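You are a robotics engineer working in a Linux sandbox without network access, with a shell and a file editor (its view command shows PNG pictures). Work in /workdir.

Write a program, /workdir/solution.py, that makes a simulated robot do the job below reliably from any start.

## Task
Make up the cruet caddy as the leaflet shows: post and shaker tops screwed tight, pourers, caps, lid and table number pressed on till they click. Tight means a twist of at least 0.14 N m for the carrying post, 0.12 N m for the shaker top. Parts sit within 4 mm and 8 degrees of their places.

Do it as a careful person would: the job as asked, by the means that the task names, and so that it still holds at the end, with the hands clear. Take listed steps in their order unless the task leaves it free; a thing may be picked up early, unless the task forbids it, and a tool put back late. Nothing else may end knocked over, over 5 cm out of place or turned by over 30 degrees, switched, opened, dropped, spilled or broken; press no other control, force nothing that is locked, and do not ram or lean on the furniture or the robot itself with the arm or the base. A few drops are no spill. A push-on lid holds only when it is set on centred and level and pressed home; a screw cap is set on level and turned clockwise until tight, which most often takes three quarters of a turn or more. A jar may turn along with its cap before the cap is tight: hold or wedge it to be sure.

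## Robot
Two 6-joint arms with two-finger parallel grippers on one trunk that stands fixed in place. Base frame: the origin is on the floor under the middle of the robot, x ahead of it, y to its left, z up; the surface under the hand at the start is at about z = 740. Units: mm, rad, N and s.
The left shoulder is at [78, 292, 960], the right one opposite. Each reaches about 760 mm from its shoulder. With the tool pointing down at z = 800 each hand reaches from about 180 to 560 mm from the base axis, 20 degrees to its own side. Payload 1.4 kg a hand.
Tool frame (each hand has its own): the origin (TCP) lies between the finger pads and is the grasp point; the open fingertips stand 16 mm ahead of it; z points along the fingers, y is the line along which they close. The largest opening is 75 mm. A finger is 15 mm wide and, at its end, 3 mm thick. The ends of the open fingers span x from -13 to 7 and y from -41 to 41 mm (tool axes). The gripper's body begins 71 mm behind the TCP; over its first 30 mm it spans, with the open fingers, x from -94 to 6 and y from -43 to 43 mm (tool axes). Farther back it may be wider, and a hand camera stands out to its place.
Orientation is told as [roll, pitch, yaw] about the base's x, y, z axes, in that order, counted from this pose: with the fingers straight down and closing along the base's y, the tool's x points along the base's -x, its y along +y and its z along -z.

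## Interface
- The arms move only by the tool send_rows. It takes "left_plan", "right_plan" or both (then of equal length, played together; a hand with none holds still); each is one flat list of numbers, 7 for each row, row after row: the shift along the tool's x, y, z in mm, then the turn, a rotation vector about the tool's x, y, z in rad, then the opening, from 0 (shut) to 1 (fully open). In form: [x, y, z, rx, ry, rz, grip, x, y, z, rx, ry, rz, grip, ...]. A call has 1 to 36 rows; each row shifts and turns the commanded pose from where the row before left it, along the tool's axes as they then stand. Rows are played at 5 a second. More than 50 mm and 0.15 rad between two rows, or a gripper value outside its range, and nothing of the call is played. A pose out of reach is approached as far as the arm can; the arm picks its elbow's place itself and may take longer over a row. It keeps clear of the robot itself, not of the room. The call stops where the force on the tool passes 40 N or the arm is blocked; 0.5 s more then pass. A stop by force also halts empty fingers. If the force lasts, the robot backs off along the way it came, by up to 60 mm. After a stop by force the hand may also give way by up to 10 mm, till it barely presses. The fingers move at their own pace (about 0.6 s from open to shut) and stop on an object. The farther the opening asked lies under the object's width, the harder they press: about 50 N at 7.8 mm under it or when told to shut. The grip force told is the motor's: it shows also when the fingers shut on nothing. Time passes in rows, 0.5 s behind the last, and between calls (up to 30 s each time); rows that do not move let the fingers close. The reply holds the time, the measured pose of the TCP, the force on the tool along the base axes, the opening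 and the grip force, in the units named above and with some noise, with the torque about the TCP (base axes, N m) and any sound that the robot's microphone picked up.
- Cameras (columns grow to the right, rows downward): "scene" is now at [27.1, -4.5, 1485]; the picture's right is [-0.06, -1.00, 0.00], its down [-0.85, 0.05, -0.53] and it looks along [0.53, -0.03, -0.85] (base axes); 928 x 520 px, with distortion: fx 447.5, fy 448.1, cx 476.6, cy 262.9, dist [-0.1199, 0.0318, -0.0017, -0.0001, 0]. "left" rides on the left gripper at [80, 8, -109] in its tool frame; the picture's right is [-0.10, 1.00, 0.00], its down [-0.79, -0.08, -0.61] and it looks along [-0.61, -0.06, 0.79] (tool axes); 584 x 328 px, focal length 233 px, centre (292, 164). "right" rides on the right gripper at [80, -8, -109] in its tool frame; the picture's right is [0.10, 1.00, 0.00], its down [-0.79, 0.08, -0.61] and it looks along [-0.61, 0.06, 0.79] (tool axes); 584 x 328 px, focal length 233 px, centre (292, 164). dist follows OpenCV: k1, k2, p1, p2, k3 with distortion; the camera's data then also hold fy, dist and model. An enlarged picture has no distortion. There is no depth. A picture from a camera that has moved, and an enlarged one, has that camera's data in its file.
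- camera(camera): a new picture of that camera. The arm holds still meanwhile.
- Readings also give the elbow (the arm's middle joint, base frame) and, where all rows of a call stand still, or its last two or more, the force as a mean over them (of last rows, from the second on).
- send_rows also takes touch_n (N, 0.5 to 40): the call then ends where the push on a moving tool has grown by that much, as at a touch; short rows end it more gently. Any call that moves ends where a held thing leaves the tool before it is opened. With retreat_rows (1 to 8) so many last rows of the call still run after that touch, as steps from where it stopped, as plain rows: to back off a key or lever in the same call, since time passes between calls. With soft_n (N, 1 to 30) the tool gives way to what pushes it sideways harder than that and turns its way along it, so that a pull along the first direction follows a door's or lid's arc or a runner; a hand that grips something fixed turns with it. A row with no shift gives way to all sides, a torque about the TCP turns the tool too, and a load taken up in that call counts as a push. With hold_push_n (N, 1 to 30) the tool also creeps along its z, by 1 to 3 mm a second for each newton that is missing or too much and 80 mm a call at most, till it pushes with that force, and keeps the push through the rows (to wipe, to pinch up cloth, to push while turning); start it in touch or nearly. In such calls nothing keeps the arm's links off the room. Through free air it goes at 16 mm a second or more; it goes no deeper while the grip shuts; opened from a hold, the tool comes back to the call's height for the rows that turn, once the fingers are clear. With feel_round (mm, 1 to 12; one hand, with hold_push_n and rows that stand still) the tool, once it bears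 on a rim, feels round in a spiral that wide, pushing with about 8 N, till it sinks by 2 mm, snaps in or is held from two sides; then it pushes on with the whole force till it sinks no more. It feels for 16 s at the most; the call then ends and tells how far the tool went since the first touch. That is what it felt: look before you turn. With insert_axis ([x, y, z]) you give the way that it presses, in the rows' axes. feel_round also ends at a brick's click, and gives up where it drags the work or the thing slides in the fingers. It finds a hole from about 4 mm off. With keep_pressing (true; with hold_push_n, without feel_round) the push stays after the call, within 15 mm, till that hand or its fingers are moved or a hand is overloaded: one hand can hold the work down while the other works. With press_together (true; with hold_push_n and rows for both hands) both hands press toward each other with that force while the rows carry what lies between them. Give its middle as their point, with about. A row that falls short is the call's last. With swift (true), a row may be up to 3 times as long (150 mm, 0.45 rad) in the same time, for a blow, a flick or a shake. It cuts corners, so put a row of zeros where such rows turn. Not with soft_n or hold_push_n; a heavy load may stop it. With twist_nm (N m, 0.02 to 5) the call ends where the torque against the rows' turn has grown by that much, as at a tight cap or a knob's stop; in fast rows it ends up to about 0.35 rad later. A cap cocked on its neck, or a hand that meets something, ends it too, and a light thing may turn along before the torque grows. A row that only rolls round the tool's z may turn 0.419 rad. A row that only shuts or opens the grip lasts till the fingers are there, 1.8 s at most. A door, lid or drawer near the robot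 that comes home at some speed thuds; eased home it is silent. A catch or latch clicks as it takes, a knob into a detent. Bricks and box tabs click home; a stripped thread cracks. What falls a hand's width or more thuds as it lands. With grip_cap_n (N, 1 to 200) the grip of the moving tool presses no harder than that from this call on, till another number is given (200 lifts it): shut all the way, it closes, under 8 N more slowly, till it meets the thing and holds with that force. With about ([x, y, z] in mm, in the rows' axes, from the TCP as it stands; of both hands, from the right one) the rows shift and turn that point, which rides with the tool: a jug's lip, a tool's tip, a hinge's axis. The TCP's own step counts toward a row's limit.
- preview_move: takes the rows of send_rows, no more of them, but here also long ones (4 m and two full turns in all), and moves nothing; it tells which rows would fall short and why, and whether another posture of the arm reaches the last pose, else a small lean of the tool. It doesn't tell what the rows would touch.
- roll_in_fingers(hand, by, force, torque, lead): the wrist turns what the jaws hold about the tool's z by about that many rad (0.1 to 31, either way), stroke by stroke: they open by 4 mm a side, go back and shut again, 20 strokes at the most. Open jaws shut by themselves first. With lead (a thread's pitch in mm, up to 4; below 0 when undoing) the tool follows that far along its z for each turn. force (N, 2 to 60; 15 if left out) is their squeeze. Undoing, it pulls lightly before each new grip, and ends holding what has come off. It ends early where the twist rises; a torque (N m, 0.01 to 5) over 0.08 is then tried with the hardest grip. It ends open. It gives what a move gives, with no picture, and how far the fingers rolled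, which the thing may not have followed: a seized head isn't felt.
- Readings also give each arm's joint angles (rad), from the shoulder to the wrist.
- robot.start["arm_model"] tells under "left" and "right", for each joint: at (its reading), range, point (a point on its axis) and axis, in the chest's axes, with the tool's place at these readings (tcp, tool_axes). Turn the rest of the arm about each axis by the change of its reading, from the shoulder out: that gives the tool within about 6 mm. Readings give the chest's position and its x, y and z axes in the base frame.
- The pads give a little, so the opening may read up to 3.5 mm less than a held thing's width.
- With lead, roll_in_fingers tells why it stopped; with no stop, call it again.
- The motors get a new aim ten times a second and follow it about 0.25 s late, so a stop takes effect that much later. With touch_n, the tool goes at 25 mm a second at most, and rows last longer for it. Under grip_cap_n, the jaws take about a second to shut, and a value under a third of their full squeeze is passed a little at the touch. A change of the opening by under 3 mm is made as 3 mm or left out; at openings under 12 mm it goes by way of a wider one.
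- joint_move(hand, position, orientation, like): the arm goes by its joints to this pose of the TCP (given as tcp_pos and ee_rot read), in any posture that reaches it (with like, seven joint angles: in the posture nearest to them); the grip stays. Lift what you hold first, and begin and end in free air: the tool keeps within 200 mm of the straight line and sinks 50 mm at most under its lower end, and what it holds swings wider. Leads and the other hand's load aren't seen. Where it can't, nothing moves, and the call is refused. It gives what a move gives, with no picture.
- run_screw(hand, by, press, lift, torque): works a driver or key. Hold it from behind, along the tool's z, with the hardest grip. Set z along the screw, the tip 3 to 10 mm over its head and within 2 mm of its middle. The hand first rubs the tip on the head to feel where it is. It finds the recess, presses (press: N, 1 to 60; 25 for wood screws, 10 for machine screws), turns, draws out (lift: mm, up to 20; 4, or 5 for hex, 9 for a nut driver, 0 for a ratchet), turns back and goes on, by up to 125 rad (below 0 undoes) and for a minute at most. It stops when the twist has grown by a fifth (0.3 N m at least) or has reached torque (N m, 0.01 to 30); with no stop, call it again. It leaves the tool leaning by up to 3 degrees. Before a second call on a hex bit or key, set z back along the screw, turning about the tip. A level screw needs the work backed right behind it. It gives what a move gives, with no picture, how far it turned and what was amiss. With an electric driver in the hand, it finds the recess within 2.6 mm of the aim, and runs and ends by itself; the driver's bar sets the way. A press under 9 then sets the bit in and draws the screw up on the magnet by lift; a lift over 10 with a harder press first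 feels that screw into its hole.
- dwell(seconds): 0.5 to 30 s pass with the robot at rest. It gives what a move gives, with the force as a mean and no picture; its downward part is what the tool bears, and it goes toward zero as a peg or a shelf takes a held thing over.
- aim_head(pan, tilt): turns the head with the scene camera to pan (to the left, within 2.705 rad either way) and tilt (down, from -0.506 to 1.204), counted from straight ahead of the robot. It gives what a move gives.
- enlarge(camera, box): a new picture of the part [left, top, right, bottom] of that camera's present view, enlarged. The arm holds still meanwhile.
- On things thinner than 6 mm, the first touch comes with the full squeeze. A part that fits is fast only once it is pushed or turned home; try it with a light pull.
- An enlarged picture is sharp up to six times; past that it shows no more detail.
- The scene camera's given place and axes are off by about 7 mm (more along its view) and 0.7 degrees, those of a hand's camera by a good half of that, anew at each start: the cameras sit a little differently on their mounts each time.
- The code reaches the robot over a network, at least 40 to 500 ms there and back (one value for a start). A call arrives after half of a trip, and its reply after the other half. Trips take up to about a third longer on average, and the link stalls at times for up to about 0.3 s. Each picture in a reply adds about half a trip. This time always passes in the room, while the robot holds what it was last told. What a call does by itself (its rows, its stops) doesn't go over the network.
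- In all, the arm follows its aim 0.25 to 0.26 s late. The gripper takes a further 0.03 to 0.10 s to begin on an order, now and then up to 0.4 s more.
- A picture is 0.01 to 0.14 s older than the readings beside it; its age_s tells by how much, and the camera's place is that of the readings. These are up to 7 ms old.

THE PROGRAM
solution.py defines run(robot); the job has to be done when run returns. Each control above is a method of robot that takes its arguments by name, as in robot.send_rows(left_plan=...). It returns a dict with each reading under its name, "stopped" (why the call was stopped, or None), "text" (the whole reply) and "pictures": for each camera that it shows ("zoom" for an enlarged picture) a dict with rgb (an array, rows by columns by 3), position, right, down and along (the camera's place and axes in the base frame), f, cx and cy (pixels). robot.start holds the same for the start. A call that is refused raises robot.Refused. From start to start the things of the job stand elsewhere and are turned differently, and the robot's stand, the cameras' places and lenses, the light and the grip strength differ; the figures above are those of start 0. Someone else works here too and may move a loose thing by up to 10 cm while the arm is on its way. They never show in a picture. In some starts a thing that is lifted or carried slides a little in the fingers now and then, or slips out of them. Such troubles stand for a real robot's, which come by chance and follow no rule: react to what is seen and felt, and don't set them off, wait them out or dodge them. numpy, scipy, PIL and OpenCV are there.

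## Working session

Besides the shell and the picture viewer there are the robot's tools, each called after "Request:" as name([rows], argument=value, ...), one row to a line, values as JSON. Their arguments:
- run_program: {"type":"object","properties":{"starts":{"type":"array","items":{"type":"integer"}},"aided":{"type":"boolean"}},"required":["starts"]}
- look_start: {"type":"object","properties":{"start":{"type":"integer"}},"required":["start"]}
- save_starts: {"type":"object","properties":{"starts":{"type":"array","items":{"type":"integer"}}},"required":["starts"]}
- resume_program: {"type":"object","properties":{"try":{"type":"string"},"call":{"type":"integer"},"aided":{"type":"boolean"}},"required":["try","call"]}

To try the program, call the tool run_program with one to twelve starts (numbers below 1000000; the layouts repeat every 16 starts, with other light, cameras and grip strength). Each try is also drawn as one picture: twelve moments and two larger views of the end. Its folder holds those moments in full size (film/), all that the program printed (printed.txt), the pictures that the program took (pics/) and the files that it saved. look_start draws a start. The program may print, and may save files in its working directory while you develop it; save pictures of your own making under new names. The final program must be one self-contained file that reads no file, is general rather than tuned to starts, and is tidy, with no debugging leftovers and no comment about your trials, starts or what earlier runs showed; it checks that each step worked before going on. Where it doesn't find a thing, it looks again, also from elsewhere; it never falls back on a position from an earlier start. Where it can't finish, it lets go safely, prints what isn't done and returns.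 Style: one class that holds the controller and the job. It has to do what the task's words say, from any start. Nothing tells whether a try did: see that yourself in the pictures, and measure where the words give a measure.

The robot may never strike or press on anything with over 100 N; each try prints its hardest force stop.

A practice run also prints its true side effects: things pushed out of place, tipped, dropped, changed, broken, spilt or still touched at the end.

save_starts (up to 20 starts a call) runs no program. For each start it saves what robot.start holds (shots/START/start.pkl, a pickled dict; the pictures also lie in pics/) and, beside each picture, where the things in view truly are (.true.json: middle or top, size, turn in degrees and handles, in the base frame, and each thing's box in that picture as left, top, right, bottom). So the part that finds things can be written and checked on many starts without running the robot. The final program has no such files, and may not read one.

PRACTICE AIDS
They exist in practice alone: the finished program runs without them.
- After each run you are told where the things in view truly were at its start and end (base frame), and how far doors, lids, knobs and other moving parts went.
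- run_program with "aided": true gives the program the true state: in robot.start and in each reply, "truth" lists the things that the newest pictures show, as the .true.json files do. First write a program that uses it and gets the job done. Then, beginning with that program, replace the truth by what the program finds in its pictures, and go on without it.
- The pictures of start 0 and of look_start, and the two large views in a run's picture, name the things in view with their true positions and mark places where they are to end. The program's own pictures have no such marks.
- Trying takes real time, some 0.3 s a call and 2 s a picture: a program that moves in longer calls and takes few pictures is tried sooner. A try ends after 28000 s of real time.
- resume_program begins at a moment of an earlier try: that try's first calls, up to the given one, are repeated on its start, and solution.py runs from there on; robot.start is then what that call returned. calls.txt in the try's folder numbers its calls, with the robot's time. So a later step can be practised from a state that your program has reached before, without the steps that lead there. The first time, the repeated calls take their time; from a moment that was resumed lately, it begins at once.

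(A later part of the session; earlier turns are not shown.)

```bash
cd /workdir && cat src/h_plan.py src/i_look.py
```

```text
    # ---- Planning. A scene maps names to things, as they stand now or will stand later. ---------

    def foresee(self, names):
        """The scene once the named parts are in their places."""
        scene = dict(self.things)
        for name in names:
            if name in scene and self.seats[name].base in scene and not self.is_seated(name):
                scene[name] = changed(scene[name], pose=self.goals(name, scene)[0][0])
        return scene

    def is_seated(self, name):
        return name in self.things and self.things[name].base == self.seats[name].base

    def seat_pose(self, name, scene):
        return scene[self.seats[name].base].pose @ shift(self.seats[name].place)

    def goals(self, name, scene):
        """The poses in which a part may be set in its place, and their costs."""
        seat = self.seat_pose(name, scene)
        if is_turned(scene[name]):
            return seat @ SPINS, np.zeros(len(SPINS))
        leans = np.repeat([0, 5, -5], 2) * DEG
        return seat @ np.tile(SPINS[::18], (3, 1, 1)) @ turn(X, leans), 3.0 * (leans != 0)

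    def pose_costs(self, hand, tools, openings, obstacles, lift=25.0):
        """How awkward each tool pose is, with the way up and back from it; infinite if it can't be had."""
        flat, openings = tools.reshape(-1, 4, 4), np.broadcast_to(openings, tools.shape[:-2]).ravel()
        costs, gaps = np.zeros(len(flat)), np.full(len(flat), np.inf)
        for up in {0.0, lift}:
            live = np.flatnonzero(costs < np.inf)
            readings = self.reading_for(hand, shift(up * Z) @ flat[live], 1)
            costs[live] = np.where(leeway(SIDES[hand], readings) < 0.01, np.inf,
                                   np.maximum(costs[live], awkwardness(SIDES[hand], readings)))
        for up, back in {(0.0, 0.0), (lift, 0.0), (lift, 1.6 * lift)}:
            for live in np.array_split(np.flatnonzero((costs < np.inf) & (gaps > 1.5)), len(flat) // 1000 + 1):
                if len(live):
                    gap = clearance(SIDES[hand], shift(up * Z) @ flat[live] @ shift(-back * Z), openings[live], obstacles)
                    gaps[live] = np.minimum(gaps[live], gap)
        costs += np.where(gaps < 1.5, np.inf, 10 * np.maximum(1 - gaps / 14, 0) ** 2)
        for failed in self.shunned:
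            costs += 5 * np.exp(-(way_length(flat, failed) / 70) ** 2)
        return costs.reshape(tools.shape[:-2])

    def grasp_costs(self, hand, thing, poses, grasps, play, scene):
        """Costs of grasps of a thing in the given poses, with the fingers open by so much play."""
        obstacles = [other for other in scene.values() if other.name != thing.name]
        return self.pose_costs(hand, poses @ grasps, girth(thing.shape, grasps) + play, obstacles)

    def holds(self, thing, scene):
        """The ways to get hold of a thing, for each hand that can: grasps, picking poses and costs."""
        if thing.hand:
            return {thing.hand: (inverse(thing.in_hand)[None], [None], np.zeros(1))}
        grasps, costs, picks, extras = grasp_choices(thing)
        holds = {}
        for hand in SIDES:
            totals = self.grasp_costs(hand, thing, thing.pose, picks, 18, scene) + extras + costs[:, None]
            usable = [i for i in np.argsort(totals.min(1)) if totals[i].min() < np.inf]
            if usable:
                holds[hand] = grasps[usable], picks[usable, totals[usable].argmin(1)], totals[usable].min(1)
        return holds

    def last_grasps(self, hand, thing, rest, scene):
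        """The best few grasps, with their costs, that take a part from a resting pose to its place."""
        goals, goal_costs = self.goals(thing.name, scene)
        grasps, costs = grasp_choices(changed(thing, pose=rest))[:2]
        costs = costs + (self.grasp_costs(hand, thing, goals, grasps[:, None], 10, scene) + goal_costs).min(1)
        return [(grasps[i], costs[i]) for i in np.argsort(costs)[:8] if costs[i] < np.inf]

    def cheapest(self, thing, holds, goals, goal_costs, scene, most=60):
        """The cheapest move that sets a thing down in one of the goal poses."""
        best = Record(cost=np.inf)
        goals, goal_costs = goals[goal_costs < np.inf], goal_costs[goal_costs < np.inf]
        for hand, (grasps, picks, costs) in holds.items():
            if len(goals) and costs[0] < best.cost:
                totals = self.grasp_costs(hand, thing, goals, grasps[:most, None], 10, scene)
                totals += costs[:most, None] + goal_costs
                row, goal = np.unravel_index(totals.argmin(), totals.shape)
                if totals[row, goal] < best.cost:
                    best = Record(cost=totals[row, goal], hand=hand, pick=picks[row], goal=goals[goal], to="place")
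        return best

    def free_spots(self, thing, scene):
        """Roomy places on the table, between the things at its two ends; the handiest first."""
        low, high = np.clip(self.span, -460, 460)
        spots = np.array([(x, y, TABLE) for x in range(250, 600, 15) for y in np.arange(low, high, 15)], float)
        room = gap_to([other for other in scene.values() if other.name != thing.name], spots[:, None] + 10 * Z, 0.0, 110.0)
        chosen = []
        for i in np.argsort(-room + 0.15 * np.abs(spots[:, 1]) + 0.1 * np.abs(spots[:, 0] - 350)):
            if room[i] > np.ptp(thing.shape.rim[:, 0]) / 2 + 22 and len(chosen) < 18 and all(
                    np.linalg.norm(spots[i] - other) > 60 for other in chosen):
                chosen.append(spots[i])
        return np.array(chosen).reshape(-1, 3)

    def best_stopover(self, thing, holds, scene):
        """The cheapest move to a spot on the table from which a part can go to its place."""
        best, spots = Record(cost=np.inf), self.free_spots(thing, scene)
        for lying in RESTS.get(thing.kind, (False,)) if len(spots) and holds else ():
            rest = resting(thing.kind, lying)
            if lying and abs(thing.rest[2, 2]) < 0.5:
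                rest = rest @ turn(Z, heading(rest[2, :3]) - heading(thing.rest[2, :3]))
            stops = shift(spots - TABLE * Z)[:, None] @ SPINS[::2] @ rest
            onward = np.full(stops.shape[:2], 200.0)
            for hand in SIDES:
                for grasp, cost in self.last_grasps(hand, thing, rest, scene):
                    onward = np.minimum(onward, cost + self.grasp_costs(hand, thing, stops, grasp, 18, scene))
            if is_turned(thing) and not lying:
                onward[:] = onward.min(1, keepdims=True)
            move = self.cheapest(thing, holds, stops.reshape(-1, 4, 4), onward.ravel() + 4 + 2 * lying, scene, 10)
            best = changed(move, to="table") if move.cost < best.cost else best
        return best

    def best_handover(self, thing, holds, scene):
        """The cheapest move to a spot in the air where the other hand takes a flat part over."""
        spots = np.array(list(product((330, 420), (-120, 0, 120), (830, 900))))
        meetings, options = (shift(spots)[:, None] @ SPINS[::2]).reshape(-1, 4, 4), []
        for hand, (grasps, picks, costs) in holds.items():
            giving = self.grasp_costs(hand, thing, meetings, grasps[:20, None], 18, scene) + costs[:20, None]
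            for onward, cost in self.last_grasps(OTHER[hand], thing, np.eye(4), scene):
                apart = gaps_between(hand_balls(grasps[:20], 30), HAND_BALLS[:, 3], hand_balls(onward[None], 30)[0],
                                     HAND_BALLS[:, 3])
                totals = giving + cost + 6 + self.grasp_costs(OTHER[hand], thing, meetings, onward, 18, scene)
                options += [Record(cost=row.min() + 3 * max(2 - gap / 20, 0), hand=hand, pick=pick, grasp=grasp,
                                   goal=meetings[row.argmin()], onward=onward, to="hand")
                            for row, gap, pick, grasp in zip(totals, apart, picks, grasps) if gap > 22]
        for move in sorted(options, key=lambda option: option.cost):
            centres, radii = arm_balls(SIDES[move.hand], (move.goal @ move.grasp)[None], 30)
            others = arm_balls(-SIDES[move.hand], (move.goal @ move.onward)[None], 30)[0][0]
            load = shape_balls(thing.shape)
            if gaps_between(centres, radii, others, radii)[0] > 22 and gap_to(
                    [other for other in scene.values() if other.name != thing.name],
                    carry(move.goal, load[:, :3])[None], load[:, 3])[0] > 35:
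                return move
        return Record(cost=np.inf)

    def best_move(self, name, scene):
        """The next move of a part: to its place, or by way of the table or the other hand if that is much easier."""
        thing = scene[name]
        holds = self.holds(thing, scene)
        moves = [self.cheapest(thing, holds, *self.goals(name, scene), scene)]
        if moves[0].cost > 6:
            moves.append((self.best_handover if thing.kind == "menu" else self.best_stopover)(thing, holds, scene))
        return min(moves, key=lambda move: move.cost)

    def best_contact(self, thing, grasps, costs, openings):
        """The hand, the index and the spin of the handiest of these tool poses at a standing part."""
        obstacles = [other for other in self.things.values() if other.name != thing.name]
        tools = (thing.pose @ SPINS)[None] @ grasps[:, None]
        totals = np.array([self.pose_costs(hand, tools, openings[:, None], obstacles, 12.0) for hand in SIDES])
        if totals.min() == np.inf:
            raise Setback(f"no hand gets at the {thing.name}")
        hand, index, spin = np.unravel_index((totals + costs[:, None]).argmin(), totals.shape)
        return list(SIDES)[hand], index, SPINS[spin]

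    def best_arc(self, thing):
        """The hand and grasp that turn a standing part farthest in one stroke; the stroke's ends and its way in."""
        obstacles = [other for other in self.things.values() if other.name != thing.name]
        grasps, own_costs = standing_grasps(thing.kind)
        tools = (levelled(thing.pose) @ turn(Z, np.arange(72) * 5 * DEG))[None] @ grasps[:, None]
        best, opening = Record(worth=0.0), girth(thing.shape, grasps[0]) + 10
        for hand in SIDES:
            costs, entries = (np.tile(self.pose_costs(hand, tools, opening, obstacles, lift), 2) for lift in (0.0, 25.0))
            for index, limit in product(range(len(grasps)), (1.5, 3.0, 5.0, 9.0)):
                for first, after in np.flatnonzero(np.diff(np.r_[0, costs[index] < limit, 0])).reshape(-1, 2):
                    steps = np.arange(max(first, after - 41), after)
                    row, entry = costs[index, steps], entries[index, steps] + 0.02 * (after - steps)
                    worth = (len(row) - 3) / (4 + own_costs[index] + row.mean() + 0.5 * row.max() + 0.3 * entry.min())
                    if worth > best.worth:
                        start, end, way_in = steps[[-1, 0, entry.argmin()]] * 5 * DEG
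                        best = Record(worth=worth, hand=hand, grasp=grasps[index], opening=opening, start=start, end=end,
                                      way_in=way_in)
        if not best.worth:
            raise Setback(f"no hand has room to turn the {thing.name}")
        return best

    def arrange(self, names):
        """Gives twin parts the handier of their places, and puts first what gains most by coming first."""
        def costs(before):
            return {name: min(self.best_move(name, self.foresee(set(before) - {name})).cost, 100) for name in names}

        def swap():
            self.seats[names[0]], self.seats[names[1]] = self.seats[names[1]], self.seats[names[0]]

        if len(names) < 2 or not all(name in self.things and self.seats[name].base in self.things for name in names):
            return names
        last = costs(names)
        if KINDS[names[0]] == KINDS[names[1]] and not any(map(self.is_seated, names)):
            swap()
            swapped = costs(names)
            if sum(swapped.values()) < sum(last.values()):
                last = swapped
            else:
                swap()
        first = costs(())
        return sorted(names, key=lambda name: first[name] - last[name])

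    # ---- Keeping track ------------------------------------------------------------------------

    def close_up(self, camera, things, margin=8.0):
        """An enlarged view of the things, as far as they are in the camera's field."""
        points = np.concatenate([carry(thing.pose, box_corners(thing.shape.rim.min(0) - margin,
                                                               thing.shape.rim.max(0) + margin)) for thing in things])
        return self.picture(camera, points, 6.0 if camera == "scene" else 4.0)

    def shows(self, view, thing):
        """How many points of a thing's outline are in sight; none if they are too few to go by."""
        view.pose = self.view_pose(view)
        count = len(contour(view, thing, self.blockers(view))[0])
        return count if count >= 20 and count > 0.3 * len(contour(view, thing)[0]) else 0

    def unsettle(self, thing, size, camera=None):
        """A thing may have slid by about so many mm: in the fingers, on what bears it, or over the table.

        A hand on which its place in a camera's view depends may be a little off as well.
        """
        for hand in ({camera} ^ {thing.hand}) & set(SIDES) if camera else ():
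            self.loosen(hand + " local", min(size / 2, 2) ** 2 * LOCAL_STRAY)
        if thing.hand:
            to_origin = lever(shift(PINCH), thing.in_hand)
            rocking = 0.1 if is_turned(thing) else 0.5
            noise = spread(size * np.array([0.5, 0.05, 0.7]), size * np.array([rocking, 1.2, rocking]))
            self.loosen(thing.name, to_origin @ noise @ to_origin.T)
        elif thing.base:
            self.jostle(thing, spread(0.5 * size, size))
        else:
            to_origin = lever(shift(carry(thing.pose, thing.shape.middle)), thing.pose)
            noise = spread([size, size, 0], [0, 0, size * min(60 / thing.shape.radius, 2.5)])
            self.jostle(thing, to_origin @ noise @ to_origin.T)

    def locate(self, view, thing, sizes=(0, 3, 12)):
        """Looks for a thing ever farther from its place; tells whether it is there, or None where it is hidden."""
        count, doubt, best = self.shows(view, thing), self.doubt.copy(), Record(worth=0.45, size=None)
        if not count:
            return None
        for rank, size in enumerate(sizes):
            self.unsettle(thing, size, view.camera)
            found = self.sight(view, thing)
            self.doubt = doubt.copy()
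            if found and found.surprise < 30:
                worth = 0.35 + (found.support - 0.35) * min(1.1 * found.seen / count, 1) - 0.004 * found.surprise - 0.05 * rank
                best = changed(found, worth=worth, size=size) if worth > best.worth else best
            if best.worth > 0.68:
                break
        if best.size is None:
            return False
        self.unsettle(thing, best.size, view.camera)
        self.accept(view, best)
        if thing.kind == "cap" and not (thing.hand or is_upright(thing)):
            self.weigh_ends(view, thing)
        return True

    def weigh_ends(self, view, thing):
        """Adds to the lead that a lying cap's record has over the one turned end for end, and keeps the better."""
        middle = shift(carry(thing.pose, thing.shape.middle))
        poses = thing.pose, middle @ turn(Z, np.pi) @ inverse(middle) @ thing.pose
        loose = spread([1.5, 1.5, 0.5], [0.1, 0.1, 5])
        same, other = (fit(view, changed(thing, pose=pose, spread=loose), self.blockers(view), pose, 8) for pose in poses)
        thing.lead += (same.support - other.support) * np.sqrt(same.seen)
        if thing.lead < 0:
            thing.pose, thing.rest, thing.lead = poses[1], poses[1], -thing.lead
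            self.unsettle(thing, 1.0)
            self.observe(view, thing)

    def see_landmarks(self, view, names=("block",)):
        """Corrects the filter by those of the named things that are in sight; a moved block is followed."""
        for name in names:
            if name in self.things and self.shows(view, self.things[name]):
                self.locate(view, self.things[name], (0, 3))

    def viewpoints(self, hand, point, distances, margin):
        """Free tool poses that show a place from these distances, in many attitudes."""
        count, draw = 400, self.random.uniform
        facing = heading(point - arm_base(SIDES[hand])) + draw(-0.7, 0.7, count)
        tools = (shift(point) @ turn(Z, facing) @ leaning_tool(draw(-0.3, 1.0, count)) @ turn(Z, draw(-1, 1, count))
                 @ shift(np.outer(draw(*distances, count), -Z)) @ turn(Y, draw(0, 0.3, count)))
        tools = tools[self.unease(hand, tools) < 1.5]
        return tools[self.room(hand, tools) > margin] if len(tools) else tools

    def hand_view(self, hand, tool):
        """What a hand's camera would take in with the tool at a pose."""
        return changed(self.cameras[hand], pose=tool @ self.arms[hand].mount)

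    def go_to_see(self, points, needs, distances):
        """Brings a hand's camera to where it shows what is needed most; tells which of the points it shows."""
        best = Record(worth=0.0, seen=np.zeros(len(points), bool))
        for hand in SIDES:
            for tool in self.viewpoints(hand, np.average(points, 0, needs), distances, 35)[:25]:
                seen = in_sight(self.hand_view(hand, tool), points, self.things.values())
                if needs[seen].sum() > best.worth and not self.arms[hand].held:
                    best = Record(worth=needs[seen].sum(), hand=hand, tool=tool, seen=seen)
        if best.worth:
            self.park(OTHER[best.hand])
            self.travel(best.hand, best.tool)
        return best.seen

    def calibrate(self, hand):
        """Learns where the hand's camera sits, and how the arm strays, from a few looks at the block."""
        arm, middle = self.arms[hand], carry(self.things["block"].pose, BLOCK_TOP * Z)
        fingers = self.fingers(hand)
        self.observe(self.picture(hand, carry(fingers.pose, box_corners((-25, -55, -25), (10, 55, 25)))), fingers)
        for _ in range(5):
            tools = self.viewpoints(hand, middle, (120, 280), 48)
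            if len(tools):
                slopes, slot = stray_slopes(arm.side, tools), self.slots[hand]
                doubts = slopes @ self.doubt[slot, slot] @ np.swapaxes(slopes, 1, 2)
                gains = np.linalg.slogdet(doubts + LOCAL_STRAY)[1] - way_length(self.tool(hand), tools) / 200
                self.travel(hand, tools[gains.argmax()])
                self.see_landmarks(self.picture(hand))
        self.park(hand)
```

```bash
cd /workdir && cat src/j_skills.py src/k_screw.py
```

```text
    # ---- Taking and setting down --------------------------------------------------------------

    def hover_near(self, hand, target, points):
        """A roomy pose with a free straight way to the target, from which the points are seen if possible."""
        self.target = target
        ups, backs = np.array(list(product((0, 15, 30, 50, 75, 105, 140, 180), (0, 25, 50, 80)))).T
        hovers = shift(np.outer(ups, Z)) @ target @ shift(np.outer(backs, -Z))
        gaps, need = self.room(hand, hovers), min(self.room(hand, target[None])[0] - 2, 4)
        blockers = [thing for thing in self.things.values() if thing.hand is None]
        seen = np.array([in_sight(self.hand_view(hand, hover), points, blockers).mean() for hover in hovers])
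        costs = way_length(hovers, target) / 100 - 2 * seen + 4 * np.maximum(1 - gaps / 22, 0) + 0.6 * self.unease(hand, hovers)
        for i in np.argsort(costs):
            if gaps[i] > 6 and self.room(hand, straight(hovers[i], target)).min() > need:
                return hovers[i]
        raise Setback(f"no free approach for the {hand} arm")

    def withdraw(self, hand):
        """Backs the hand away from what it has worked on."""
        tool = self.tool(hand)
        try:
            self.glide(hand, self.hover_near(hand, tool, carry(tool, [3 * FINGERTIP * Z])), 10.0)
        except Setback:
            self.edge_away(hand)

    def reach(self, hand, thing, grasp, opening, point=PINCH):
        """Brings the tool to a pose at a thing, by sight; stops short where the thing has moved."""
        arm, planned = self.arms[hand], thing.pose @ grasp
        target = lambda: thing.pose @ grasp
        if not thing.hand:
            self.park(OTHER[hand])
        arm.opening = min(opening, FULLY_OPEN)
        marks = carry(thing.pose, thing.shape.rim + unit(thing.shape.rim - thing.shape.middle) * 3)
        self.travel(hand, self.hover_near(hand, planned, marks))
        self.see_landmarks(self.picture(hand), ("block", "stand"))
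        for short, margin in ((12, 20), (0, 8)):
            if self.locate(self.close_up(hand, [thing], margin), thing) is False and not self.locate(
                    self.close_up("scene", [thing], margin), thing, (0,)):
                raise Setback(f"the {thing.name} is not where it was")
            if way_length(planned, target()) > 45:
                return False
            back = self.tool(hand)[:3, 3] - target()[:3, 3]
            self.glide(hand, shift(unit(back) * min(short, np.linalg.norm(back))) @ target(), 6.0 + short / 1.5)
        self.settle(hand, target(), point, 0.9)
        return True

    def grip(self, hand, thing):
        opening = self.arms[hand].opening
        self.set_opening(hand, 0)
        if not 1.3 < self.arms[hand].width < self.width_at(hand, thing) + 7:
            self.set_opening(hand, opening)
            raise Setback(f"the fingers missed the {thing.name}")

    def attach(self, hand, thing):
        """Notes that the pads hold a thing and have centred it; too wide an opening tells that it is still askew."""
        tool = self.tool(hand)
        slopes = in_axes(tool).T @ (self.thing_slopes(thing) - lever(tool, thing.pose) @ self.tool_slopes(hand))
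        held = inverse(tool) @ thing.pose
        pinch = shift(held[:3, 3] + held[:3, 2] * np.dot(PINCH - held[:3, 3], held[:3, 2]) if is_turned(thing)
                      else PINCH - held[:3, 1] * np.dot(PINCH - held[:3, 3], held[:3, 1]))
        across = unit(Y - held[:3, 2] * held[1, 2]) if is_turned(thing) else held[:3, 1] * np.sign(held[1, 1])
        askew = max(self.arms[hand].width - self.width_at(hand, thing) - 0.5, 0) / 10
        centring = np.r_[-pinch[1, 3] * Y, unit(np.cross(across, Y)) * max(angle_between(across, Y) - askew, 0)]
        thing.hand, thing.base, thing.in_hand = hand, None, nudged(pinch, centring) @ inverse(pinch) @ held
        to_origin = lever(pinch, held)
        rocking = 0.6 if is_turned(thing) else 1.5
        noise = spread(np.array([0.7, 0.3, 0.7]) + 3 * askew, np.array([rocking, 1.2, rocking]) + 18 * askew)
        self.redefine(thing.name, to_origin @ np.diag([1, 0, 1, 0, 1, 0]) @ lever(held, pinch) @ slopes,
                      to_origin @ noise @ to_origin.T)
        thing.pose, thing.gripped, self.arms[hand].held = self.thing_pose(thing), self.arms[hand].width, thing

    def take(self, thing, move):
        """Picks a thing up and looks how it sits in the fingers."""
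        hand = move.hand
        if self.reach(hand, thing, move.pick, girth(thing.shape, move.pick) + 18):
            self.handled.add(thing.name)
            thing.rest = thing.pose
            self.grip(hand, thing)
            self.attach(hand, thing)
            self.glide(hand, shift(26 * Z) @ self.tool(hand), 6.0)
            self.locate(self.close_up(hand, [thing]), thing)

    def hand_over(self, thing, move):
        """Holds the load out and has the other hand take it."""
        giver, taker = move.hand, OTHER[move.hand]
        self.travel(giver, move.goal @ move.grasp)
        self.see_landmarks(self.picture(giver))
        self.locate(self.close_up(giver, [thing]), thing, (1, 4, 12))
        if self.reach(taker, thing, move.onward, girth(thing.shape, move.onward) + 18):
            self.grip(taker, thing)
            self.attach(taker, thing)
            self.arms[giver].held = None
            self.set_opening(giver, self.arms[giver].width + 22)
            self.withdraw(giver)
            self.locate(self.close_up(taker, [thing]), thing, (1, 4, 12))
        self.park(OTHER[thing.hand])

    def let_go(self, hand, pose, noise, base=None):
        """Opens the fingers, notes the load at rest and backs away."""
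        arm = self.arms[hand]
        thing, arm.held = arm.held, None
        self.ease(hand)
        self.set_opening(hand, arm.width + 11)
        self.put(thing.name, pose, noise, base)
        self.withdraw(hand)

    def put_down(self, thing, goal):
        """Sets the load down on the table."""
        hand = thing.hand
        above = lambda gap: shift(gap * Z) @ goal @ inverse(thing.in_hand)
        self.travel(hand, self.hover_near(hand, above(20), goal[None, :3, 3]))
        self.see_landmarks(self.picture(hand))
        self.locate(self.close_up(hand, [thing]), thing, (1, 4, 12))
        self.glide(hand, above(20))
        self.glide(hand, above(6), 6.0)
        self.lower(hand, above(-9), PINCH, 0)
        pose = shift((thing.pose[:3, 3] - goal[:3, 3]) * [1, 1, 0]) @ goal
        self.let_go(hand, pose, spread([2, 2, 0.1], [0.05, 0.05, 3]))

    # ---- Fitting ------------------------------------------------------------------------------

    def look_at_fit(self, thing, base, cameras, sizes):
        """Corrects the poses of a load and of what it is to sit on; tells how many of the cameras saw both."""
        self.see_landmarks(self.picture(thing.hand))
        seen, both = [], 0
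        for camera in cameras:
            if camera == OTHER[thing.hand]:
                self.see_landmarks(self.picture(camera))
            view = self.close_up(camera, [thing] if base.name == "block" else [thing, base], 15 if base.name == "block" else 8)
            seen.append(self.locate(view, base, (0, 3)))
            both += bool(self.locate(view, thing, sizes) and seen[-1])
        if False in seen and True not in seen:
            raise Setback(f"the {base.name} is not where it was")
        return both

    def witness(self, thing, base):
        """Brings the free hand's camera to where it sees a load and its place from the side, if it can."""
        hand, foot = OTHER[thing.hand], thing.pose[:3, 3]
        ray = unit(foot - self.whole_view(thing.hand).pose[:3, 3])
        blockers = [other for other in self.blockers(self.cameras[hand]) if other.name != hand + " fingers"]

        def worth(tool):
            view = self.hand_view(hand, tool)
            sight = foot - view.pose[:3, 3]
            shares = [len(contour(view, part, blockers, 1.0)[0]) / (len(contour(view, part, (), 1.0)[0]) + 20) for part in (thing, base)]
            return np.prod(shares) * np.linalg.norm(np.cross(unit(sight), ray)) / (np.linalg.norm(sight) + 200)

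        tools = np.concatenate([self.viewpoints(hand, foot, distances, 45)[:30] for distances in ((100, 250), (250, 420))])
        try:
            if len(tools):
                self.travel(hand, max(tools, key=worth))
        except Setback as setback:
            print(setback)
        self.hand = thing.hand

    def hook_in(self, thing, rim):
        """Dips one corner of a flat load, which is over its slot's rim, slides it to the slot's end and levels it."""
        hand, half = thing.hand, thing.shape.rim[:, 0].max()

        def tool(end, lean, inset, height):
            return (shift(height * Z) @ rim @ shift(end * (half - inset) * X) @ turn(Y, end * lean) @ shift(-end * half * X)
                    @ inverse(thing.in_hand))

        obstacles = [other for other in self.things.values() if other is not thing]
        choices = list(product((-1, 1), (0.17, 0.11, 0.0)))
        costs = self.pose_costs(hand, np.array([tool(*choice, 4, -8) for choice in choices]), thing.gripped, obstacles, 12.0)
        end, lean = choices[(np.minimum(costs, 99) - 40 * np.array(choices)[:, 1]).argmin()]
        inset, depth, corner = 24 * lean, 60 * lean, carry(thing.in_hand, end * half * X)
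        self.glide(hand, tool(end, lean, inset, 4), 6.0)
        self.settle(hand, tool(end, lean, inset, 3.5), corner)
        if self.lower(hand, tool(end, lean, inset, -depth), corner, 5) > 2.5:
            return False
        at_end, level = tool(end, lean, -8 * lean, -depth), tool(end, 0, -4 * lean, -0.7 * depth)
        reply = self.follow(hand, np.concatenate([straight(self.tool(hand), at_end), straight(at_end, level)]), 3.0)
        return reply[hand + "_force"][2] < 13

    def sinks_in(self, thing, home):
        """Lowers the load from just over its rim, with a light push where it sticks; tells whether it went in."""
        hand, entry, foot = thing.hand, self.seats[thing.name].entry, thing.in_hand[:3, 3]
        above = lambda gap: shift(gap * Z) @ home @ inverse(thing.in_hand)
        if is_turned(thing):
            self.settle(hand, above(entry + 3.5), foot)
        elif not self.hook_in(thing, shift(entry * Z) @ home):
            return False
        for steered in (5 * is_turned(thing), 0, 0):
            left = self.lower(hand, above(-2), foot, steered) - 2
            if self.clicked or left < min(entry - 4, 8):
                return True
            self.press(hand, foot, 6)
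            if left + step_between(thing.pose, home)[2] < 1.5:
                break
        return self.clicked

    def insert(self, thing, goal):
        """Brings the load over its place and lowers it, trying round about till it goes in."""
        hand, seat = thing.hand, self.seats[thing.name]
        base, cameras = self.things[seat.base], [hand, "scene"]
        place = inverse(base.pose) @ goal
        above = lambda gap: shift((seat.entry + gap) * Z) @ base.pose @ place @ inverse(thing.in_hand)
        marks = carry(goal, sunflower(8, 25, 35) + (seat.entry + 3) * Z)
        self.travel(hand, self.hover_near(hand, above(14), marks))
        self.look_at_fit(thing, base, cameras, (1, 4, 12))
        self.glide(hand, above(14))
        for count, (along, across) in enumerate(PECKS):
            self.glide(hand, above(5), 6.0)
            self.settle(hand, above(5), thing.in_hand[:3, 3], 1.5)
            if (self.look_at_fit(thing, base, cameras, (0.5, 4, 12)) < 2 or count) and len(cameras) == 2:
                self.witness(thing, base)
                cameras.append(OTHER[hand])
                self.look_at_fit(thing, base, cameras[::-1], (0.5, 4, 12))
            doubtful = thing.pose[:3, 3] - self.whole_view(hand).pose[:3, 3] if is_turned(thing) else goal[:3, 1]
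            doubtful = unit(doubtful * [1, 1, 0])
            if self.sinks_in(thing, shift(along * doubtful + across * np.cross(Z, doubtful)) @ base.pose @ place):
                if is_turned(thing):
                    return
                self.ease(hand)
                self.jostle(base, BLOCK_SLIDE)
                self.look_at_fit(thing, base, cameras, (1, 4, 12))
                if self.offset(thing)[2, 3] < 7:
                    return
            self.ease(hand)
            self.glide(hand, shift(max(above(5)[2, 3] - self.tool(hand)[2, 3], 5) * Z) @ self.tool(hand), 4.0)
            self.jostle(self.things["block"], BLOCK_SLIDE)
        raise Setback(f"the {thing.name} does not go in")

    def set_in_place(self, thing, goal):
        """Puts the load in its place, and presses it home if the grip can."""
        hand, seat = thing.hand, self.seats[thing.name]
        place = inverse(self.things[seat.base].pose) @ goal
        seat.turned, seat.tight, self.clicked = 0.0, False, False
        self.insert(thing, goal)
        if thing.kind in PRESSES and not self.clicked:
            self.press(hand, thing.in_hand[:3, 3], PRESSES[thing.kind][0])
        self.jostle(self.things["block"], BLOCK_SLIDE)
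        self.let_go(hand, self.things[seat.base].pose @ place, spread([0.8, 0.8, 1.0], 1.5), seat.base)

    def offset(self, thing):
        """A part's pose as told from its seat."""
        return inverse(self.seat_pose(thing.name, self.things)) @ thing.pose

    def sits(self, thing):
        off, lowest = self.offset(thing), -THREADS.get(thing.kind, (0, 0))[1] - 4
        return np.hypot(*off[:2, 3]) < 5 and lowest < off[2, 3] < 5 and angle_between(off[:3, 2], Z) < 9 * DEG

    def inspect(self, thing):
        """Checks by sight, from up to three sides, that a part sits in its place; if not, it is a loose part again."""
        seen = []
        for side in range(3):
            if side:
                points = carry(thing.pose, thing.shape.rim + 5 * unit(thing.shape.rim - thing.shape.middle))
                self.go_to_see(points, np.ones(len(points)), (60, 200))
            self.see_landmarks(self.picture(self.hand))
            seen += [self.locate(self.close_up(camera, [thing], 15), thing, (0, 4, 12)) for camera in (self.hand, "scene")]
            if True in seen[-2:] and self.sits(thing):
                return
        if False in seen and True not in seen:
            self.forget(thing)
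        elif not self.sits(thing):
            thing.base = None
        if not self.is_seated(thing.name):
            raise Setback(f"the {thing.name} does not sit in its place")

    def press_home(self, thing, gripped):
        """Presses a part that sits loose till it clicks: with the fingertips, or gripped anew."""
        if gripped:
            grasps, costs = standing_grasps(thing.kind)
            points, openings = np.tile(PINCH, (len(grasps), 1)), girth(thing.shape, grasps) + 12
        else:
            grasps, points, costs = pressing_poses(thing.kind)
            openings = np.full(len(grasps), PRESSES[thing.kind][2])
        hand, index, spin = self.best_contact(thing, grasps, costs, openings)
        grasp, point, opening = spin @ grasps[index], points[index], openings[index]
        if not self.reach(hand, thing, shift((0 if gripped else 4) * Z) @ grasp, opening, point):
            raise Setback(f"the {thing.name} has moved")
        if gripped:
            self.grip(hand, thing)
        else:
            self.lower(hand, shift(-8 * Z) @ thing.pose @ grasp, point, 3)
        self.press(hand, point, 32)
        self.ease(hand)
        self.set_opening(hand, opening)
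        self.jostle(self.things["block"], BLOCK_SLIDE)
        self.withdraw(hand)

    # ---- Screwing -----------------------------------------------------------------------------

    def circle(self, thing, arc, start, end):
        return levelled(thing.pose) @ turn(Z, np.linspace(start, end, int(abs(end - start) / 0.06) + 2)) @ arc.grasp

    def arc_angle(self, thing, arc):
        """Where on its arc the hand is."""
        spin = inverse(levelled(thing.pose)) @ self.tool(arc.hand) @ inverse(arc.grasp)
        middle = (arc.start + arc.end) / 2
        return middle + wrapped(heading(spin[:3, 0]) - middle)

    def twist(self, thing, arc, force, torque, pace):
        """Turns the gripped part clockwise to the end of the arc; tells whether the torque stopped it first."""
        hand, seat, (pitch, length) = arc.hand, self.seats[thing.name], THREADS[thing.kind]
        start = self.arc_angle(thing, arc)
        self.bear(hand, self.arms[hand].reading, PINCH, force)
        way = self.circle(thing, arc, start, arc.end)
        way = shift((self.tool(hand)[2, 3] - way[0, 2, 3]) * Z) @ way
        stopped = self.follow(hand, way, pace, force, twist_nm=torque)["stopped"]
        before, seat.turned = seat.turned, seat.turned + start - self.arc_angle(thing, arc)
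        sunk = np.minimum(np.array([before, seat.turned]) * pitch / (2 * np.pi), length)
        thing.pose = shift((sunk[0] - sunk[1]) * Z) @ thing.pose
        return "torque" in str(stopped)

    def stroke(self, thing, arc, late, again):
        """One stroke, so many rad after the thread should have ended; tells whether the torque stopped it.

        Near the end a shaker is wedged in its hole, so that it does not turn along.
        """
        hand, force, torque = arc.hand, -12.0 * Z, 0.3 if again else 0.2
        if thing.kind == "top":
            torque = 0.2 if late < 5 else 0.16
            if late + arc.start - arc.end > -0.6:
                force = -16 * Z + 5 * unit((self.things["block"].pose[:3, 3] - thing.pose[:3, 3]) * [1, 1, 0])
        self.follow(hand, self.circle(thing, arc, self.arc_angle(thing, arc), arc.start), 24.0)
        self.see_landmarks(self.picture(hand))
        self.locate(self.close_up(hand, [thing], 15), thing, (0, 3))
        self.settle(hand, self.circle(thing, arc, arc.start, arc.end)[0], PINCH, 0.9)
        self.grip(hand, thing)
        stopped = self.twist(thing, arc, force, torque, 8.0 if again else 14.0)
        self.ease(hand)
        self.set_opening(hand, arc.opening)
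        self.jostle(self.things["block"], BLOCK_SLIDE)
        self.jostle(thing, spread(0.4, 0.3))
        return stopped

    def screw(self, thing):
        """Turns a part that sits on its thread clockwise till the torque has stopped two strokes running."""
        seat, (pitch, length), arc = self.seats[thing.name], THREADS[thing.kind], self.best_arc(thing)
        whole, stops = 2 * np.pi * length / pitch, 0
        if not self.reach(arc.hand, thing, turn(Z, arc.way_in) @ arc.grasp, arc.opening):
            raise Setback(f"the {thing.name} has moved")
        for _ in range(int((max(whole - seat.turned, 0) + 7) / (arc.start - arc.end)) + 4):
            stops = stops + 1 if self.stroke(thing, arc, seat.turned - whole, stops > 0) else 0
            seat.tight = stops >= 2 and seat.turned > whole - 0.35
            if seat.tight:
                break
        self.follow(arc.hand, self.circle(thing, arc, self.arc_angle(thing, arc), arc.way_in), 24.0)
        self.withdraw(arc.hand)
        self.jostle(thing, spread([0, 0, 1.5], 0))
        if not seat.tight:
            self.inspect(thing)
            if self.offset(thing)[2, 3] > -0.4 * length:
                thing.base = None
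                raise Setback(f"the {thing.name} has not taken the thread")
            seat.tight = stops >= 2 and self.offset(thing)[2, 3] < 1.2 - length
```

```bash
cd /workdir && cat src/l_survey.py src/m_job.py src/z_run.py; cat lab.py
```

```text
    # ---- Searching ----------------------------------------------------------------------------

    def missing(self, names=KINDS):
        return [name for name in names if name not in self.things]

    def forget(self, thing):
        for part in self.stack_on(thing):
            del self.things[part.name]

    def has_room(self, thing):
        """Whether a thing could be there, or would stand in another."""
        balls = shape_balls(thing.shape)
        others = [other for other in self.things.values() if other.name != thing.name and other.hand is None]
        return gap_to(others, carry(thing.pose, balls[:, :3])[None], balls[:, 3])[0] > -min(thing.shape.radius / 3, 8)

    def detect(self, view, name, spots, cell):
        """Looks for a thing on the table round the spots, and notes it if it is found."""
        kind, blockers, best = KINDS[name], self.blockers(view), Record(worth=0.5 if name.startswith("pourer") else 0.58)
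        size = 3 + SHAPES[kind].radius / 20
        noise = spread([size, size, 0.1], [0.05, 0.05, 6])
        upset = name in self.handled and len(SHAPES[kind].cones) > 0
        for lying in (False, True) if upset else RESTS.get(kind) or (False,):
            model = Record(name=name, kind=kind, shape=SHAPES[kind], pose=resting(kind, lying))
            for pose in candidates(view, model, spots, cell, blockers):
                found = self.sight(view, self.put(name, pose, noise))
                del self.things[name]
                if found and found.seen >= 20 and self.has_room(found):
                    found.worth, found.start = likeness(view, found, blockers), pose
                    best = found if found.worth > best.worth else best
        if hasattr(best, "start"):
            self.put(name, best.start, noise)
            self.accept(view, best)

    def scan(self, view, spots, cell, names=KINDS):
        """Looks in a view for all that is missing; the post is in its stand at first, the menu in its holder."""
        seen = tones_at(view, (spots[:, None] + sunflower(12, 0, cell / 2)).reshape(-1, 3), self.blockers(view))
        if len(seen) < 12:
            return
        view.table = np.median(seen, axis=0)
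        for name in self.missing(names):
            partner, place = PARTNERS.get(name, (None, None))
            if partner in self.things and not self.handled & {name, partner}:
                thing = self.put(name, self.things[partner].pose @ shift(place), spread([0.8, 0.8, 0.3], 0.7), partner)
                if name == "holder":
                    thing.base, self.things[partner].base = None, name
                self.locate(view, thing, (0,))
            elif not partner or self.handled & {name, partner}:
                self.detect(view, name, spots, cell)

    def scan_table(self, names=KINDS):
        view = self.overview(3, 340)
        self.scan(view, table_grid(100), 100, names)
        return view

    def scan_block(self, view, names):
        """Looks for parts that may have come to lie on the block."""
        for name in self.missing(names):
            if name in self.handled and "block" in self.things and hasattr(view, "table"):
                spots = np.array(list(product((-90, -30, 30, 90), (-55, 0, 55), (BLOCK_TOP,))))
                self.detect(view, name, carry(self.things["block"].pose, spots), 60)

    def search(self, view, wanted):
        """Looks for the wanted things with the hands' cameras, first where the head's view shows least."""
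        heights = [SHAPES[KINDS[name]].height + BLOCK_TOP * (name in self.handled) for name in self.missing()]
        self.floor = TABLE + min(max(heights, default=0), 150)
        self.scan_block(view, wanted)
        things, points = list(self.things.values()), table_grid(25)
        reach = np.min([np.linalg.norm((points - arm_base(side))[:, :2], axis=1) for side in SIDES.values()], 0)
        points = points[(reach < 740) & (gap_to(things, points[:, None] + 8 * Z, 0.0) > 3)
                        & (np.abs(points[:, 1] - np.mean(self.span)) < np.ptp(self.span) / 2 + 120)
                        & in_sight(view, points, [thing for thing in things if thing.name == "leaflet"])]
        needs = np.where(in_sight(view, points + 8 * Z, self.blockers(view)), 0.1, 1.0)
        neighbours = np.linalg.norm(points[:, None] - points, axis=-1) < 110
        for _ in range(24):
            if not self.missing(wanted):
                break
            near = np.flatnonzero(neighbours[(neighbours @ needs).argmax()])
            seen = near[self.go_to_see(points[near] + 8 * Z, needs[near], (110, 330))]
            needs[near] *= 0.6
            if len(seen):
                self.see_landmarks(self.picture(self.hand), ("block", "stand", "menu", "napkins", "oil", "vinegar"))
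                view = self.picture(self.hand, np.concatenate([points[seen] - 20 * X, points[seen] + 60 * Z]), 3.0)
                self.scan(view, np.unique(np.round(points[seen] / 50), axis=0) * [50, 50, 0] + TABLE * Z, 55)
                self.scan_block(view, wanted)
                needs[seen] *= 0.1

    def survey(self):
        """Clears the head's view, finds the things and gets to know the arms."""
        for hand, side in SIDES.items():
            self.follow(hand, swing(side, self.tool(hand), parked_tool(side)), 40.0)
        self.call("aim_head", pan=0.0, tilt=0.92)
        self.cameras["scene"] = self.picture("scene")
        view = self.scan_table()
        if self.missing():
            view = self.scan_table()
        across = [thing.pose[1, 3] for thing in self.things.values()] or [0.0]
        self.span = min(across), max(across)
        self.search(view, ["block"])
        if "block" in self.things:
            for hand in SIDES:
                self.calibrate(hand)
            self.search(view, KINDS)
        self.floor = TABLE

    def take_stock(self, wanted):
        """With the hands parked, checks where the loose things are, and looks for any that are gone."""
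        for hand in SIDES:
            self.park(hand)
        view, gone = self.overview(2, 90), {}
        for thing in list(self.things.values()):
            if thing.name not in self.things or thing.hand or thing.name in SEATS and self.is_seated(thing.name):
                continue
            found = self.sight(view, thing)
            if found and found.support > 0.6 and found.surprise < 12 and thing.name not in wanted:
                continue
            sizes = (1, 4, 12, 40) if thing.name == "block" else (1, 4, 12)
            if self.locate(self.close_up("scene", [thing], 40), thing, sizes) is False:
                gone.update({part.name: part for part in self.stack_on(thing)})
                self.forget(thing)
        if gone or self.missing(wanted):
            view = self.scan_table([name for name in KINDS if name not in gone or not gone[name].base])
            for name, thing in gone.items():
                if thing.base in self.things and name not in self.things:
                    self.put(name, self.things[thing.base].pose @ inverse(gone[thing.base].pose) @ thing.pose,
                             spread(1, 1), thing.base)
                elif name not in self.things and name not in wanted:
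                    self.put(name, thing.pose, spread([5, 5, 0.1], [0.05, 0.05, 5]))
            self.search(view, wanted)
            self.floor = TABLE

    # ---- The job ------------------------------------------------------------------------------

    def bring(self, name):
        """Takes a part to its place, by way of the table or the other hand where one grasp won't do."""
        for count in range(12):
            if count == 0 or not self.things[name].hand:
                self.take_stock([name])
            if name not in self.things:
                raise Setback(f"the {name} is not to be found")
            thing, move = self.things[name], self.best_move(name, self.things)
            if move.cost > 200:
                raise Setback(f"no hand can bring the {name} to its place")
            if not thing.hand:
                self.take(thing, move)
            elif move.to == "hand":
                self.hand_over(thing, move)
            elif move.to == "table":
                self.put_down(thing, move.goal)
            else:
                return self.set_in_place(thing, move.goal)
        raise Setback(f"the {name} did not get to its place")

    def unload(self, thing):
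        """Sets the load down on a free spot, or else where it came from."""
        move = self.best_stopover(thing, self.holds(thing, self.things), self.things)
        self.put_down(thing, move.goal if move.cost < np.inf else thing.rest)

    def recover(self, keep_load=False):
        """Takes the push off, lets go of what needn't be held and parks both hands."""
        self.floor = TABLE
        for hand, arm in [*self.arms.items()] * 3:
            try:
                if way_length(self.tool(hand), parked_tool(arm.side)) > 60 or arm.held:
                    self.ease(hand)
                    if arm.held and not keep_load:
                        self.unload(arm.held)
                    if not arm.held and arm.opening < arm.width:
                        self.set_opening(hand, arm.width + 11)
                    self.park(hand)
            except (Setback, self.robot.Refused) as setback:
                print(setback)

    def is_fast(self, name):
        kind = KINDS[name]
        return self.seats[name].tight if kind in THREADS else self.clicked or kind not in PRESSES

    def mount(self, name):
        """Does all for one part, trying again in another way after a setback."""
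        self.clicked, self.shunned, presses = False, [], 0
        for _ in range(10):
            try:
                self.target = None
                if not self.is_seated(name):
                    self.bring(name)
                elif not self.is_fast(name) and KINDS[name] in THREADS:
                    self.screw(self.things[name])
                elif not self.is_fast(name):
                    presses += 1
                    self.press_home(self.things[name], gripped=presses % 3 == 0)
                self.inspect(self.things[name])
                if self.is_fast(name):
                    self.seats[name].done = True
                    return
            except (Setback, self.robot.Refused) as setback:
                print(f"{name}: {setback}")
                if self.target is not None:
                    self.shunned.append(self.target)
                self.recover(keep_load=len(self.shunned) % 2 == 1 or RESTS.get(KINDS[name]) == ())
        self.recover()

    def work_through(self):
        """Takes the leaflet's steps in their order, as far as each part gets to its place."""
        for step in STEPS:
            for name in self.arrange([name for name in step if not self.seats[name].done]):
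                self.mount(name)
                if not self.is_seated(name):
                    return

    def review(self):
        """Looks whether all that was done still holds."""
        for name, seat in self.seats.items():
            thing = self.things.get(name)
            try:
                if seat.done and thing and self.locate(self.close_up("scene", [thing], 15), thing, (0,)) is False:
                    self.inspect(thing)
            except (Setback, self.robot.Refused) as setback:
                print(setback)
            seat.done = seat.done and self.is_seated(name)
            self.recover()

    def make_up(self):
        for _ in range(3):
            try:
                self.survey()
                break
            except (Setback, self.robot.Refused) as setback:
                print(setback)
        undone = list(self.seats)
        for _ in range(2):
            if undone and "block" in self.things:
                self.work_through()
                self.recover()
                self.review()
                undone = [name for name, seat in self.seats.items() if not seat.done]
        print("Not done: " + ", ".join(undone) if undone else "The caddy is made up.")
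def run(robot):
    CruetCaddy(robot).make_up()
from lay import *
import os,functools,traceback,builtins
def quiet(x): return np.array2string(np.asarray(x,float),precision=1,suppress_small=True,separator=' ',max_line_width=200).replace('  ',' ').replace('[ ','[')
def tilt(T): return round(np.degrees(np.arccos(np.clip(-T[2,2],-1,1))))
class Lab(CruetCaddy):
    """logs to log.txt (lines starting with '.' are fits), states to st/N.pkl, checkpoints to ck/NAME.pkl"""
    def __init__(s,robot):
        super().__init__(robot); s.ncall=0; s.begin(robot)
    def begin(s,robot):
        s.robot=robot; s.last=robot.start; s.t0=time.time(); os.makedirs('st',exist_ok=True); os.makedirs('ck',exist_ok=True); open('log.txt','w')
    def log(s,*a):
        with open('log.txt','a') as f: print(*a,file=f)
    def call(s,control,**k):
        r=super().call(control,**k); s.last={**s.last,**r}; s.ncall+=1
        if r.get('stopped') and 'amount asked' not in r['stopped']: s.log(f'  #{s.ncall} STOP',r['stopped'][:150])
        if r.get('heard'): s.log(f'  #{s.ncall} heard',r['heard'])
        return r
    def state(s): return {k:v for k,v in s.__dict__.items() if k not in('robot','last','t0')}
    def picture(s,camera,points=None,most=6.0):
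        v=super().picture(camera,points,most)
        if not os.environ.get('MOCK'):
            d=s.state(); d.update(view=changed(v,rgb=cv2.imencode('.jpg',v.rgb.astype(np.uint8),[1,97,cv2.IMWRITE_JPEG_SAMPLING_FACTOR,0x111111])[1],levels={}),truth=s.last.get('truth'),doubt=s.doubt.astype(np.float32),
                cameras={c:changed(x,rgb=None,levels={}) for c,x in s.cameras.items()}); pickle.dump(d,open(f'st/{s.ncall}.pkl','wb'))
        return v
    def overview(s,*a):
        v=super().overview(*a); d=s.state(); d.update(view=changed(v,rgb=cv2.imencode('.jpg',v.rgb.astype(np.uint8),[1,97,cv2.IMWRITE_JPEG_SAMPLING_FACTOR,0x111111])[1],levels={}),truth=s.last.get('truth'),cameras={c:changed(x,rgb=None,levels={}) for c,x in s.cameras.items()})
        pickle.dump(d,open(f'st/{s.ncall}.pkl','wb')); return v
    def accept(s,view,f):
        d=step_between(s.thing_pose(f),f.pose); s.log(f'. #{s.ncall} {view.camera[0]} {f.name}: n{f.seen} sup {f.support:.2f} sur {f.surprise:.0f} size {getattr(f,"size","-")} d{quiet(d*[1,1,1,57,57,57])}'); super().accept(view,f)
    def locate(s,view,thing,sizes=(0,3,12)):
        p=thing.pose; r=super().locate(view,thing,sizes); d=way_length(p,thing.pose)
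        if r is False: f=s.sight(view,thing); s.log(f'  #{s.ncall} {view.camera[0]} NOT SEEN {thing.name}',f and f'n{f.seen} sup {f.support:.2f} sur {f.surprise:.0f}')
        elif r is None: s.log(f'. #{s.ncall} {view.camera[0]} hidden {thing.name}')
        elif d>20: s.log(f'  #{s.ncall} {view.camera[0]} MOVED {thing.name}',quiet(step_between(p,thing.pose)*[1,1,1,57,57,57]))
        return r
    def weigh_ends(s,view,t): a=t.lead; p=t.pose; super().weigh_ends(view,t); s.log(f'. #{s.ncall} {view.camera[0]} lead {t.name} {a:.2f}->{t.lead:.2f}','FLIP'*bool(p[:3,2]@t.pose[:3,2]<0))
    def tru(s,name):
        if name not in s.things: return ''
        t=s.things[name]; m=carry(t.pose,t.shape.height/2*Z)
        C=[x for x in s.last.get('truth') or [] if KIND.get(x['name'])==t.kind]
        if not C: return ''
        x=min(C,key=lambda x:np.linalg.norm(m-x['centre'])); return f"true-est{quiet(x['centre']-m)} tilt {x['tilt']}"
    def rel(s,t): o=inverse(s.seat_pose(t.name,s.things))@t.pose; return f'off{quiet(o[:3,3])} {np.degrees(np.arccos(min(o[2,2],1))):.0f}deg'
    def scan(s,view,spots,cell,names=KINDS):
        a=s.missing(); super().scan(view,spots,cell,names); s.log(f'  #{s.ncall} scan {view.camera}: found',[n for n in a if n in s.things] if len(a)<12 else 'most','missing',s.missing())
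    def best_move(s,name,scene):
        m=super().best_move(name,scene)
        if scene is s.things: s.log(f'  #{s.ncall} move {name} cost {m.cost:.1f}',m.cost<np.inf and f"{m.hand} {m.to} {quiet(m.goal[:2,3])*(m.to!='place')}",'' if m.cost==np.inf or m.pick is None else f'from{quiet(scene[name].pose[:2,3])} tilt {tilt(scene[name].pose@m.pick)} z{carry(m.pick,PINCH)[2]:.0f}')
        return m
    def grip(s,h,t):
        try: super().grip(h,t)
        finally: t.name in SEATS and s.is_seated(t.name) and s.arms[h].width>1.3 or s.log(f'  #{s.ncall} grip w{s.arms[h].width}')
    def lower(s,h,target,point,steered):
        r=super().lower(h,target,point,steered); t=s.arms[h].held; s.log(f'  #{s.ncall} lowered left {r:.1f} F{s.last[h+"_force"]}',s.rel(t) if t and steered else '',f'tilt {tilt(s.tool(h))}'); return r
    def bear(s,h,rest,point,force):
        r=super().bear(h,rest,point,force); s.peak=max(getattr(s,'peak',0),r[h+'_force'][2]); return r
    def press(s,h,point,most):
        s.peak=0; a=s.tool(h); super().press(h,point,most); s.log(f'  #{s.ncall} pressed {most}: peak {s.peak} went{quiet(carry(s.tool(h),point)-carry(a,point))}')
    def twist(s,t,arc,force,torque,pace):
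        r=super().twist(t,arc,force,torque,pace); s.log(f'  #{s.ncall} twist {torque} f{np.linalg.norm(force):.0f} to {np.degrees(s.seats[t.name].turned):.0f}','TIGHT'*r,f'M{s.last[arc.hand+"_torque"][2]} F{s.last[arc.hand+"_force"]}'); return r
    def witness(s,t,b):
        super().witness(t,b); h=OTHER[t.hand]; e=s.whole_view(h).pose[:3,3]; p=t.pose[:3,3]
        s.log(f'  #{s.ncall} witness at {np.linalg.norm(p-e):.0f} angle {np.degrees(angle_between(p-e,p-s.whole_view(t.hand).pose[:3,3])):.0f}')
    def hook_in(s,t,rim): r=super().hook_in(t,rim); s.log(f'  #{s.ncall} hooked {r} F{s.last[t.hand+"_force"]}',s.rel(t)); return r
    def best_arc(s,t):
        a=super().best_arc(t); s.log(f'  #{s.ncall} arc {a.hand} {np.degrees(a.start-a.end):.0f}deg tilt {tilt(a.grasp)}'); return a
    def inspect(s,t):
        try: super().inspect(t)
        finally: s.log(f'  #{s.ncall} inspected',t.name,s.rel(t),s.tru(t.name))
    def recover(s,keep_load=False): e=sys.exc_info()[1]; e and s.log(f'  #{s.ncall} RECOVER',e); super().recover(keep_load)
    def work_through(s):
        if getattr(s,'passed',0): return
        s.passed=1
        for step in STEPS:
            for name in s.arrange([n for n in step if not s.seats[n].done]):
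                if s.seats[name].base=='block' or s.is_seated(s.seats[name].base): s.mount(name)
        s.log(f'== review #{s.ncall}')
    def mount(s,name):
        if not os.environ.get('MOCK'): s.call('dwell',seconds=.5); pickle.dump(s.state(),open(f'ck/{name}.pkl','wb'))
        s.log(f'== {name} #{s.ncall} clock {s.last["clock"]:.0f} real {time.time()-s.t0:.0f}'); super().mount(name); s.seats[name].done or s.log('  FAILED',name)
    @classmethod
    def resume(cls,robot,run,name):
        s=object.__new__(cls); s.__dict__.update(pickle.load(open(rundir(run)+f'/ck/{name}.pkl','rb'))); reshape(s); s.begin(robot); s.survey=lambda:None; s.passed=0; s.state=lambda:{k:v for k,v in Lab.state(s).items() if k not in('survey','state')}; return s
def reshape(s):
    for t in s.things.values(): t.shape=SHAPES[t.kind]; t.gripped=getattr(t,'gripped',0)
def rundir(run):
    a,*b=run.split('_'); return glob.glob(f'/workdir/runs/{a}_start{b[0] if b else "*"}')[0]
def load(run,n):
    d=pickle.load(open(rundir(run)+f'/st/{n}.pkl','rb')); s=object.__new__(CruetCaddy); s.__dict__.update(d); s.doubt=s.doubt.astype(float); reshape(s); v=s.view; v.rgb=cv2.imdecode(v.rgb,1).astype(np.float32); return s,v
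def over(i):
    d=pickle.load(open(glob.glob(f'/workdir/runs/*_start{i}/over.pkl')[-1],'rb')); v=d['view']; v.rgb=v.rgb.astype(np.float32); v.levels={}
    s=object.__new__(CruetCaddy); from mock import Mock; s.__init__(Mock(i%16)); s.arms=d['arms']; s.cameras['scene']=d['cam']
    T=truth(i%16); T.update({n:t for n,t in from_truth(d['truth'] or []).items() if ' ' not in n or n not in T}); return s,v,T
def revive(robot,run,n):
    s=load(run,n)[0]; s.__class__=Lab; del s.view,s.truth; s.passed=0; s.begin(robot); return s
```

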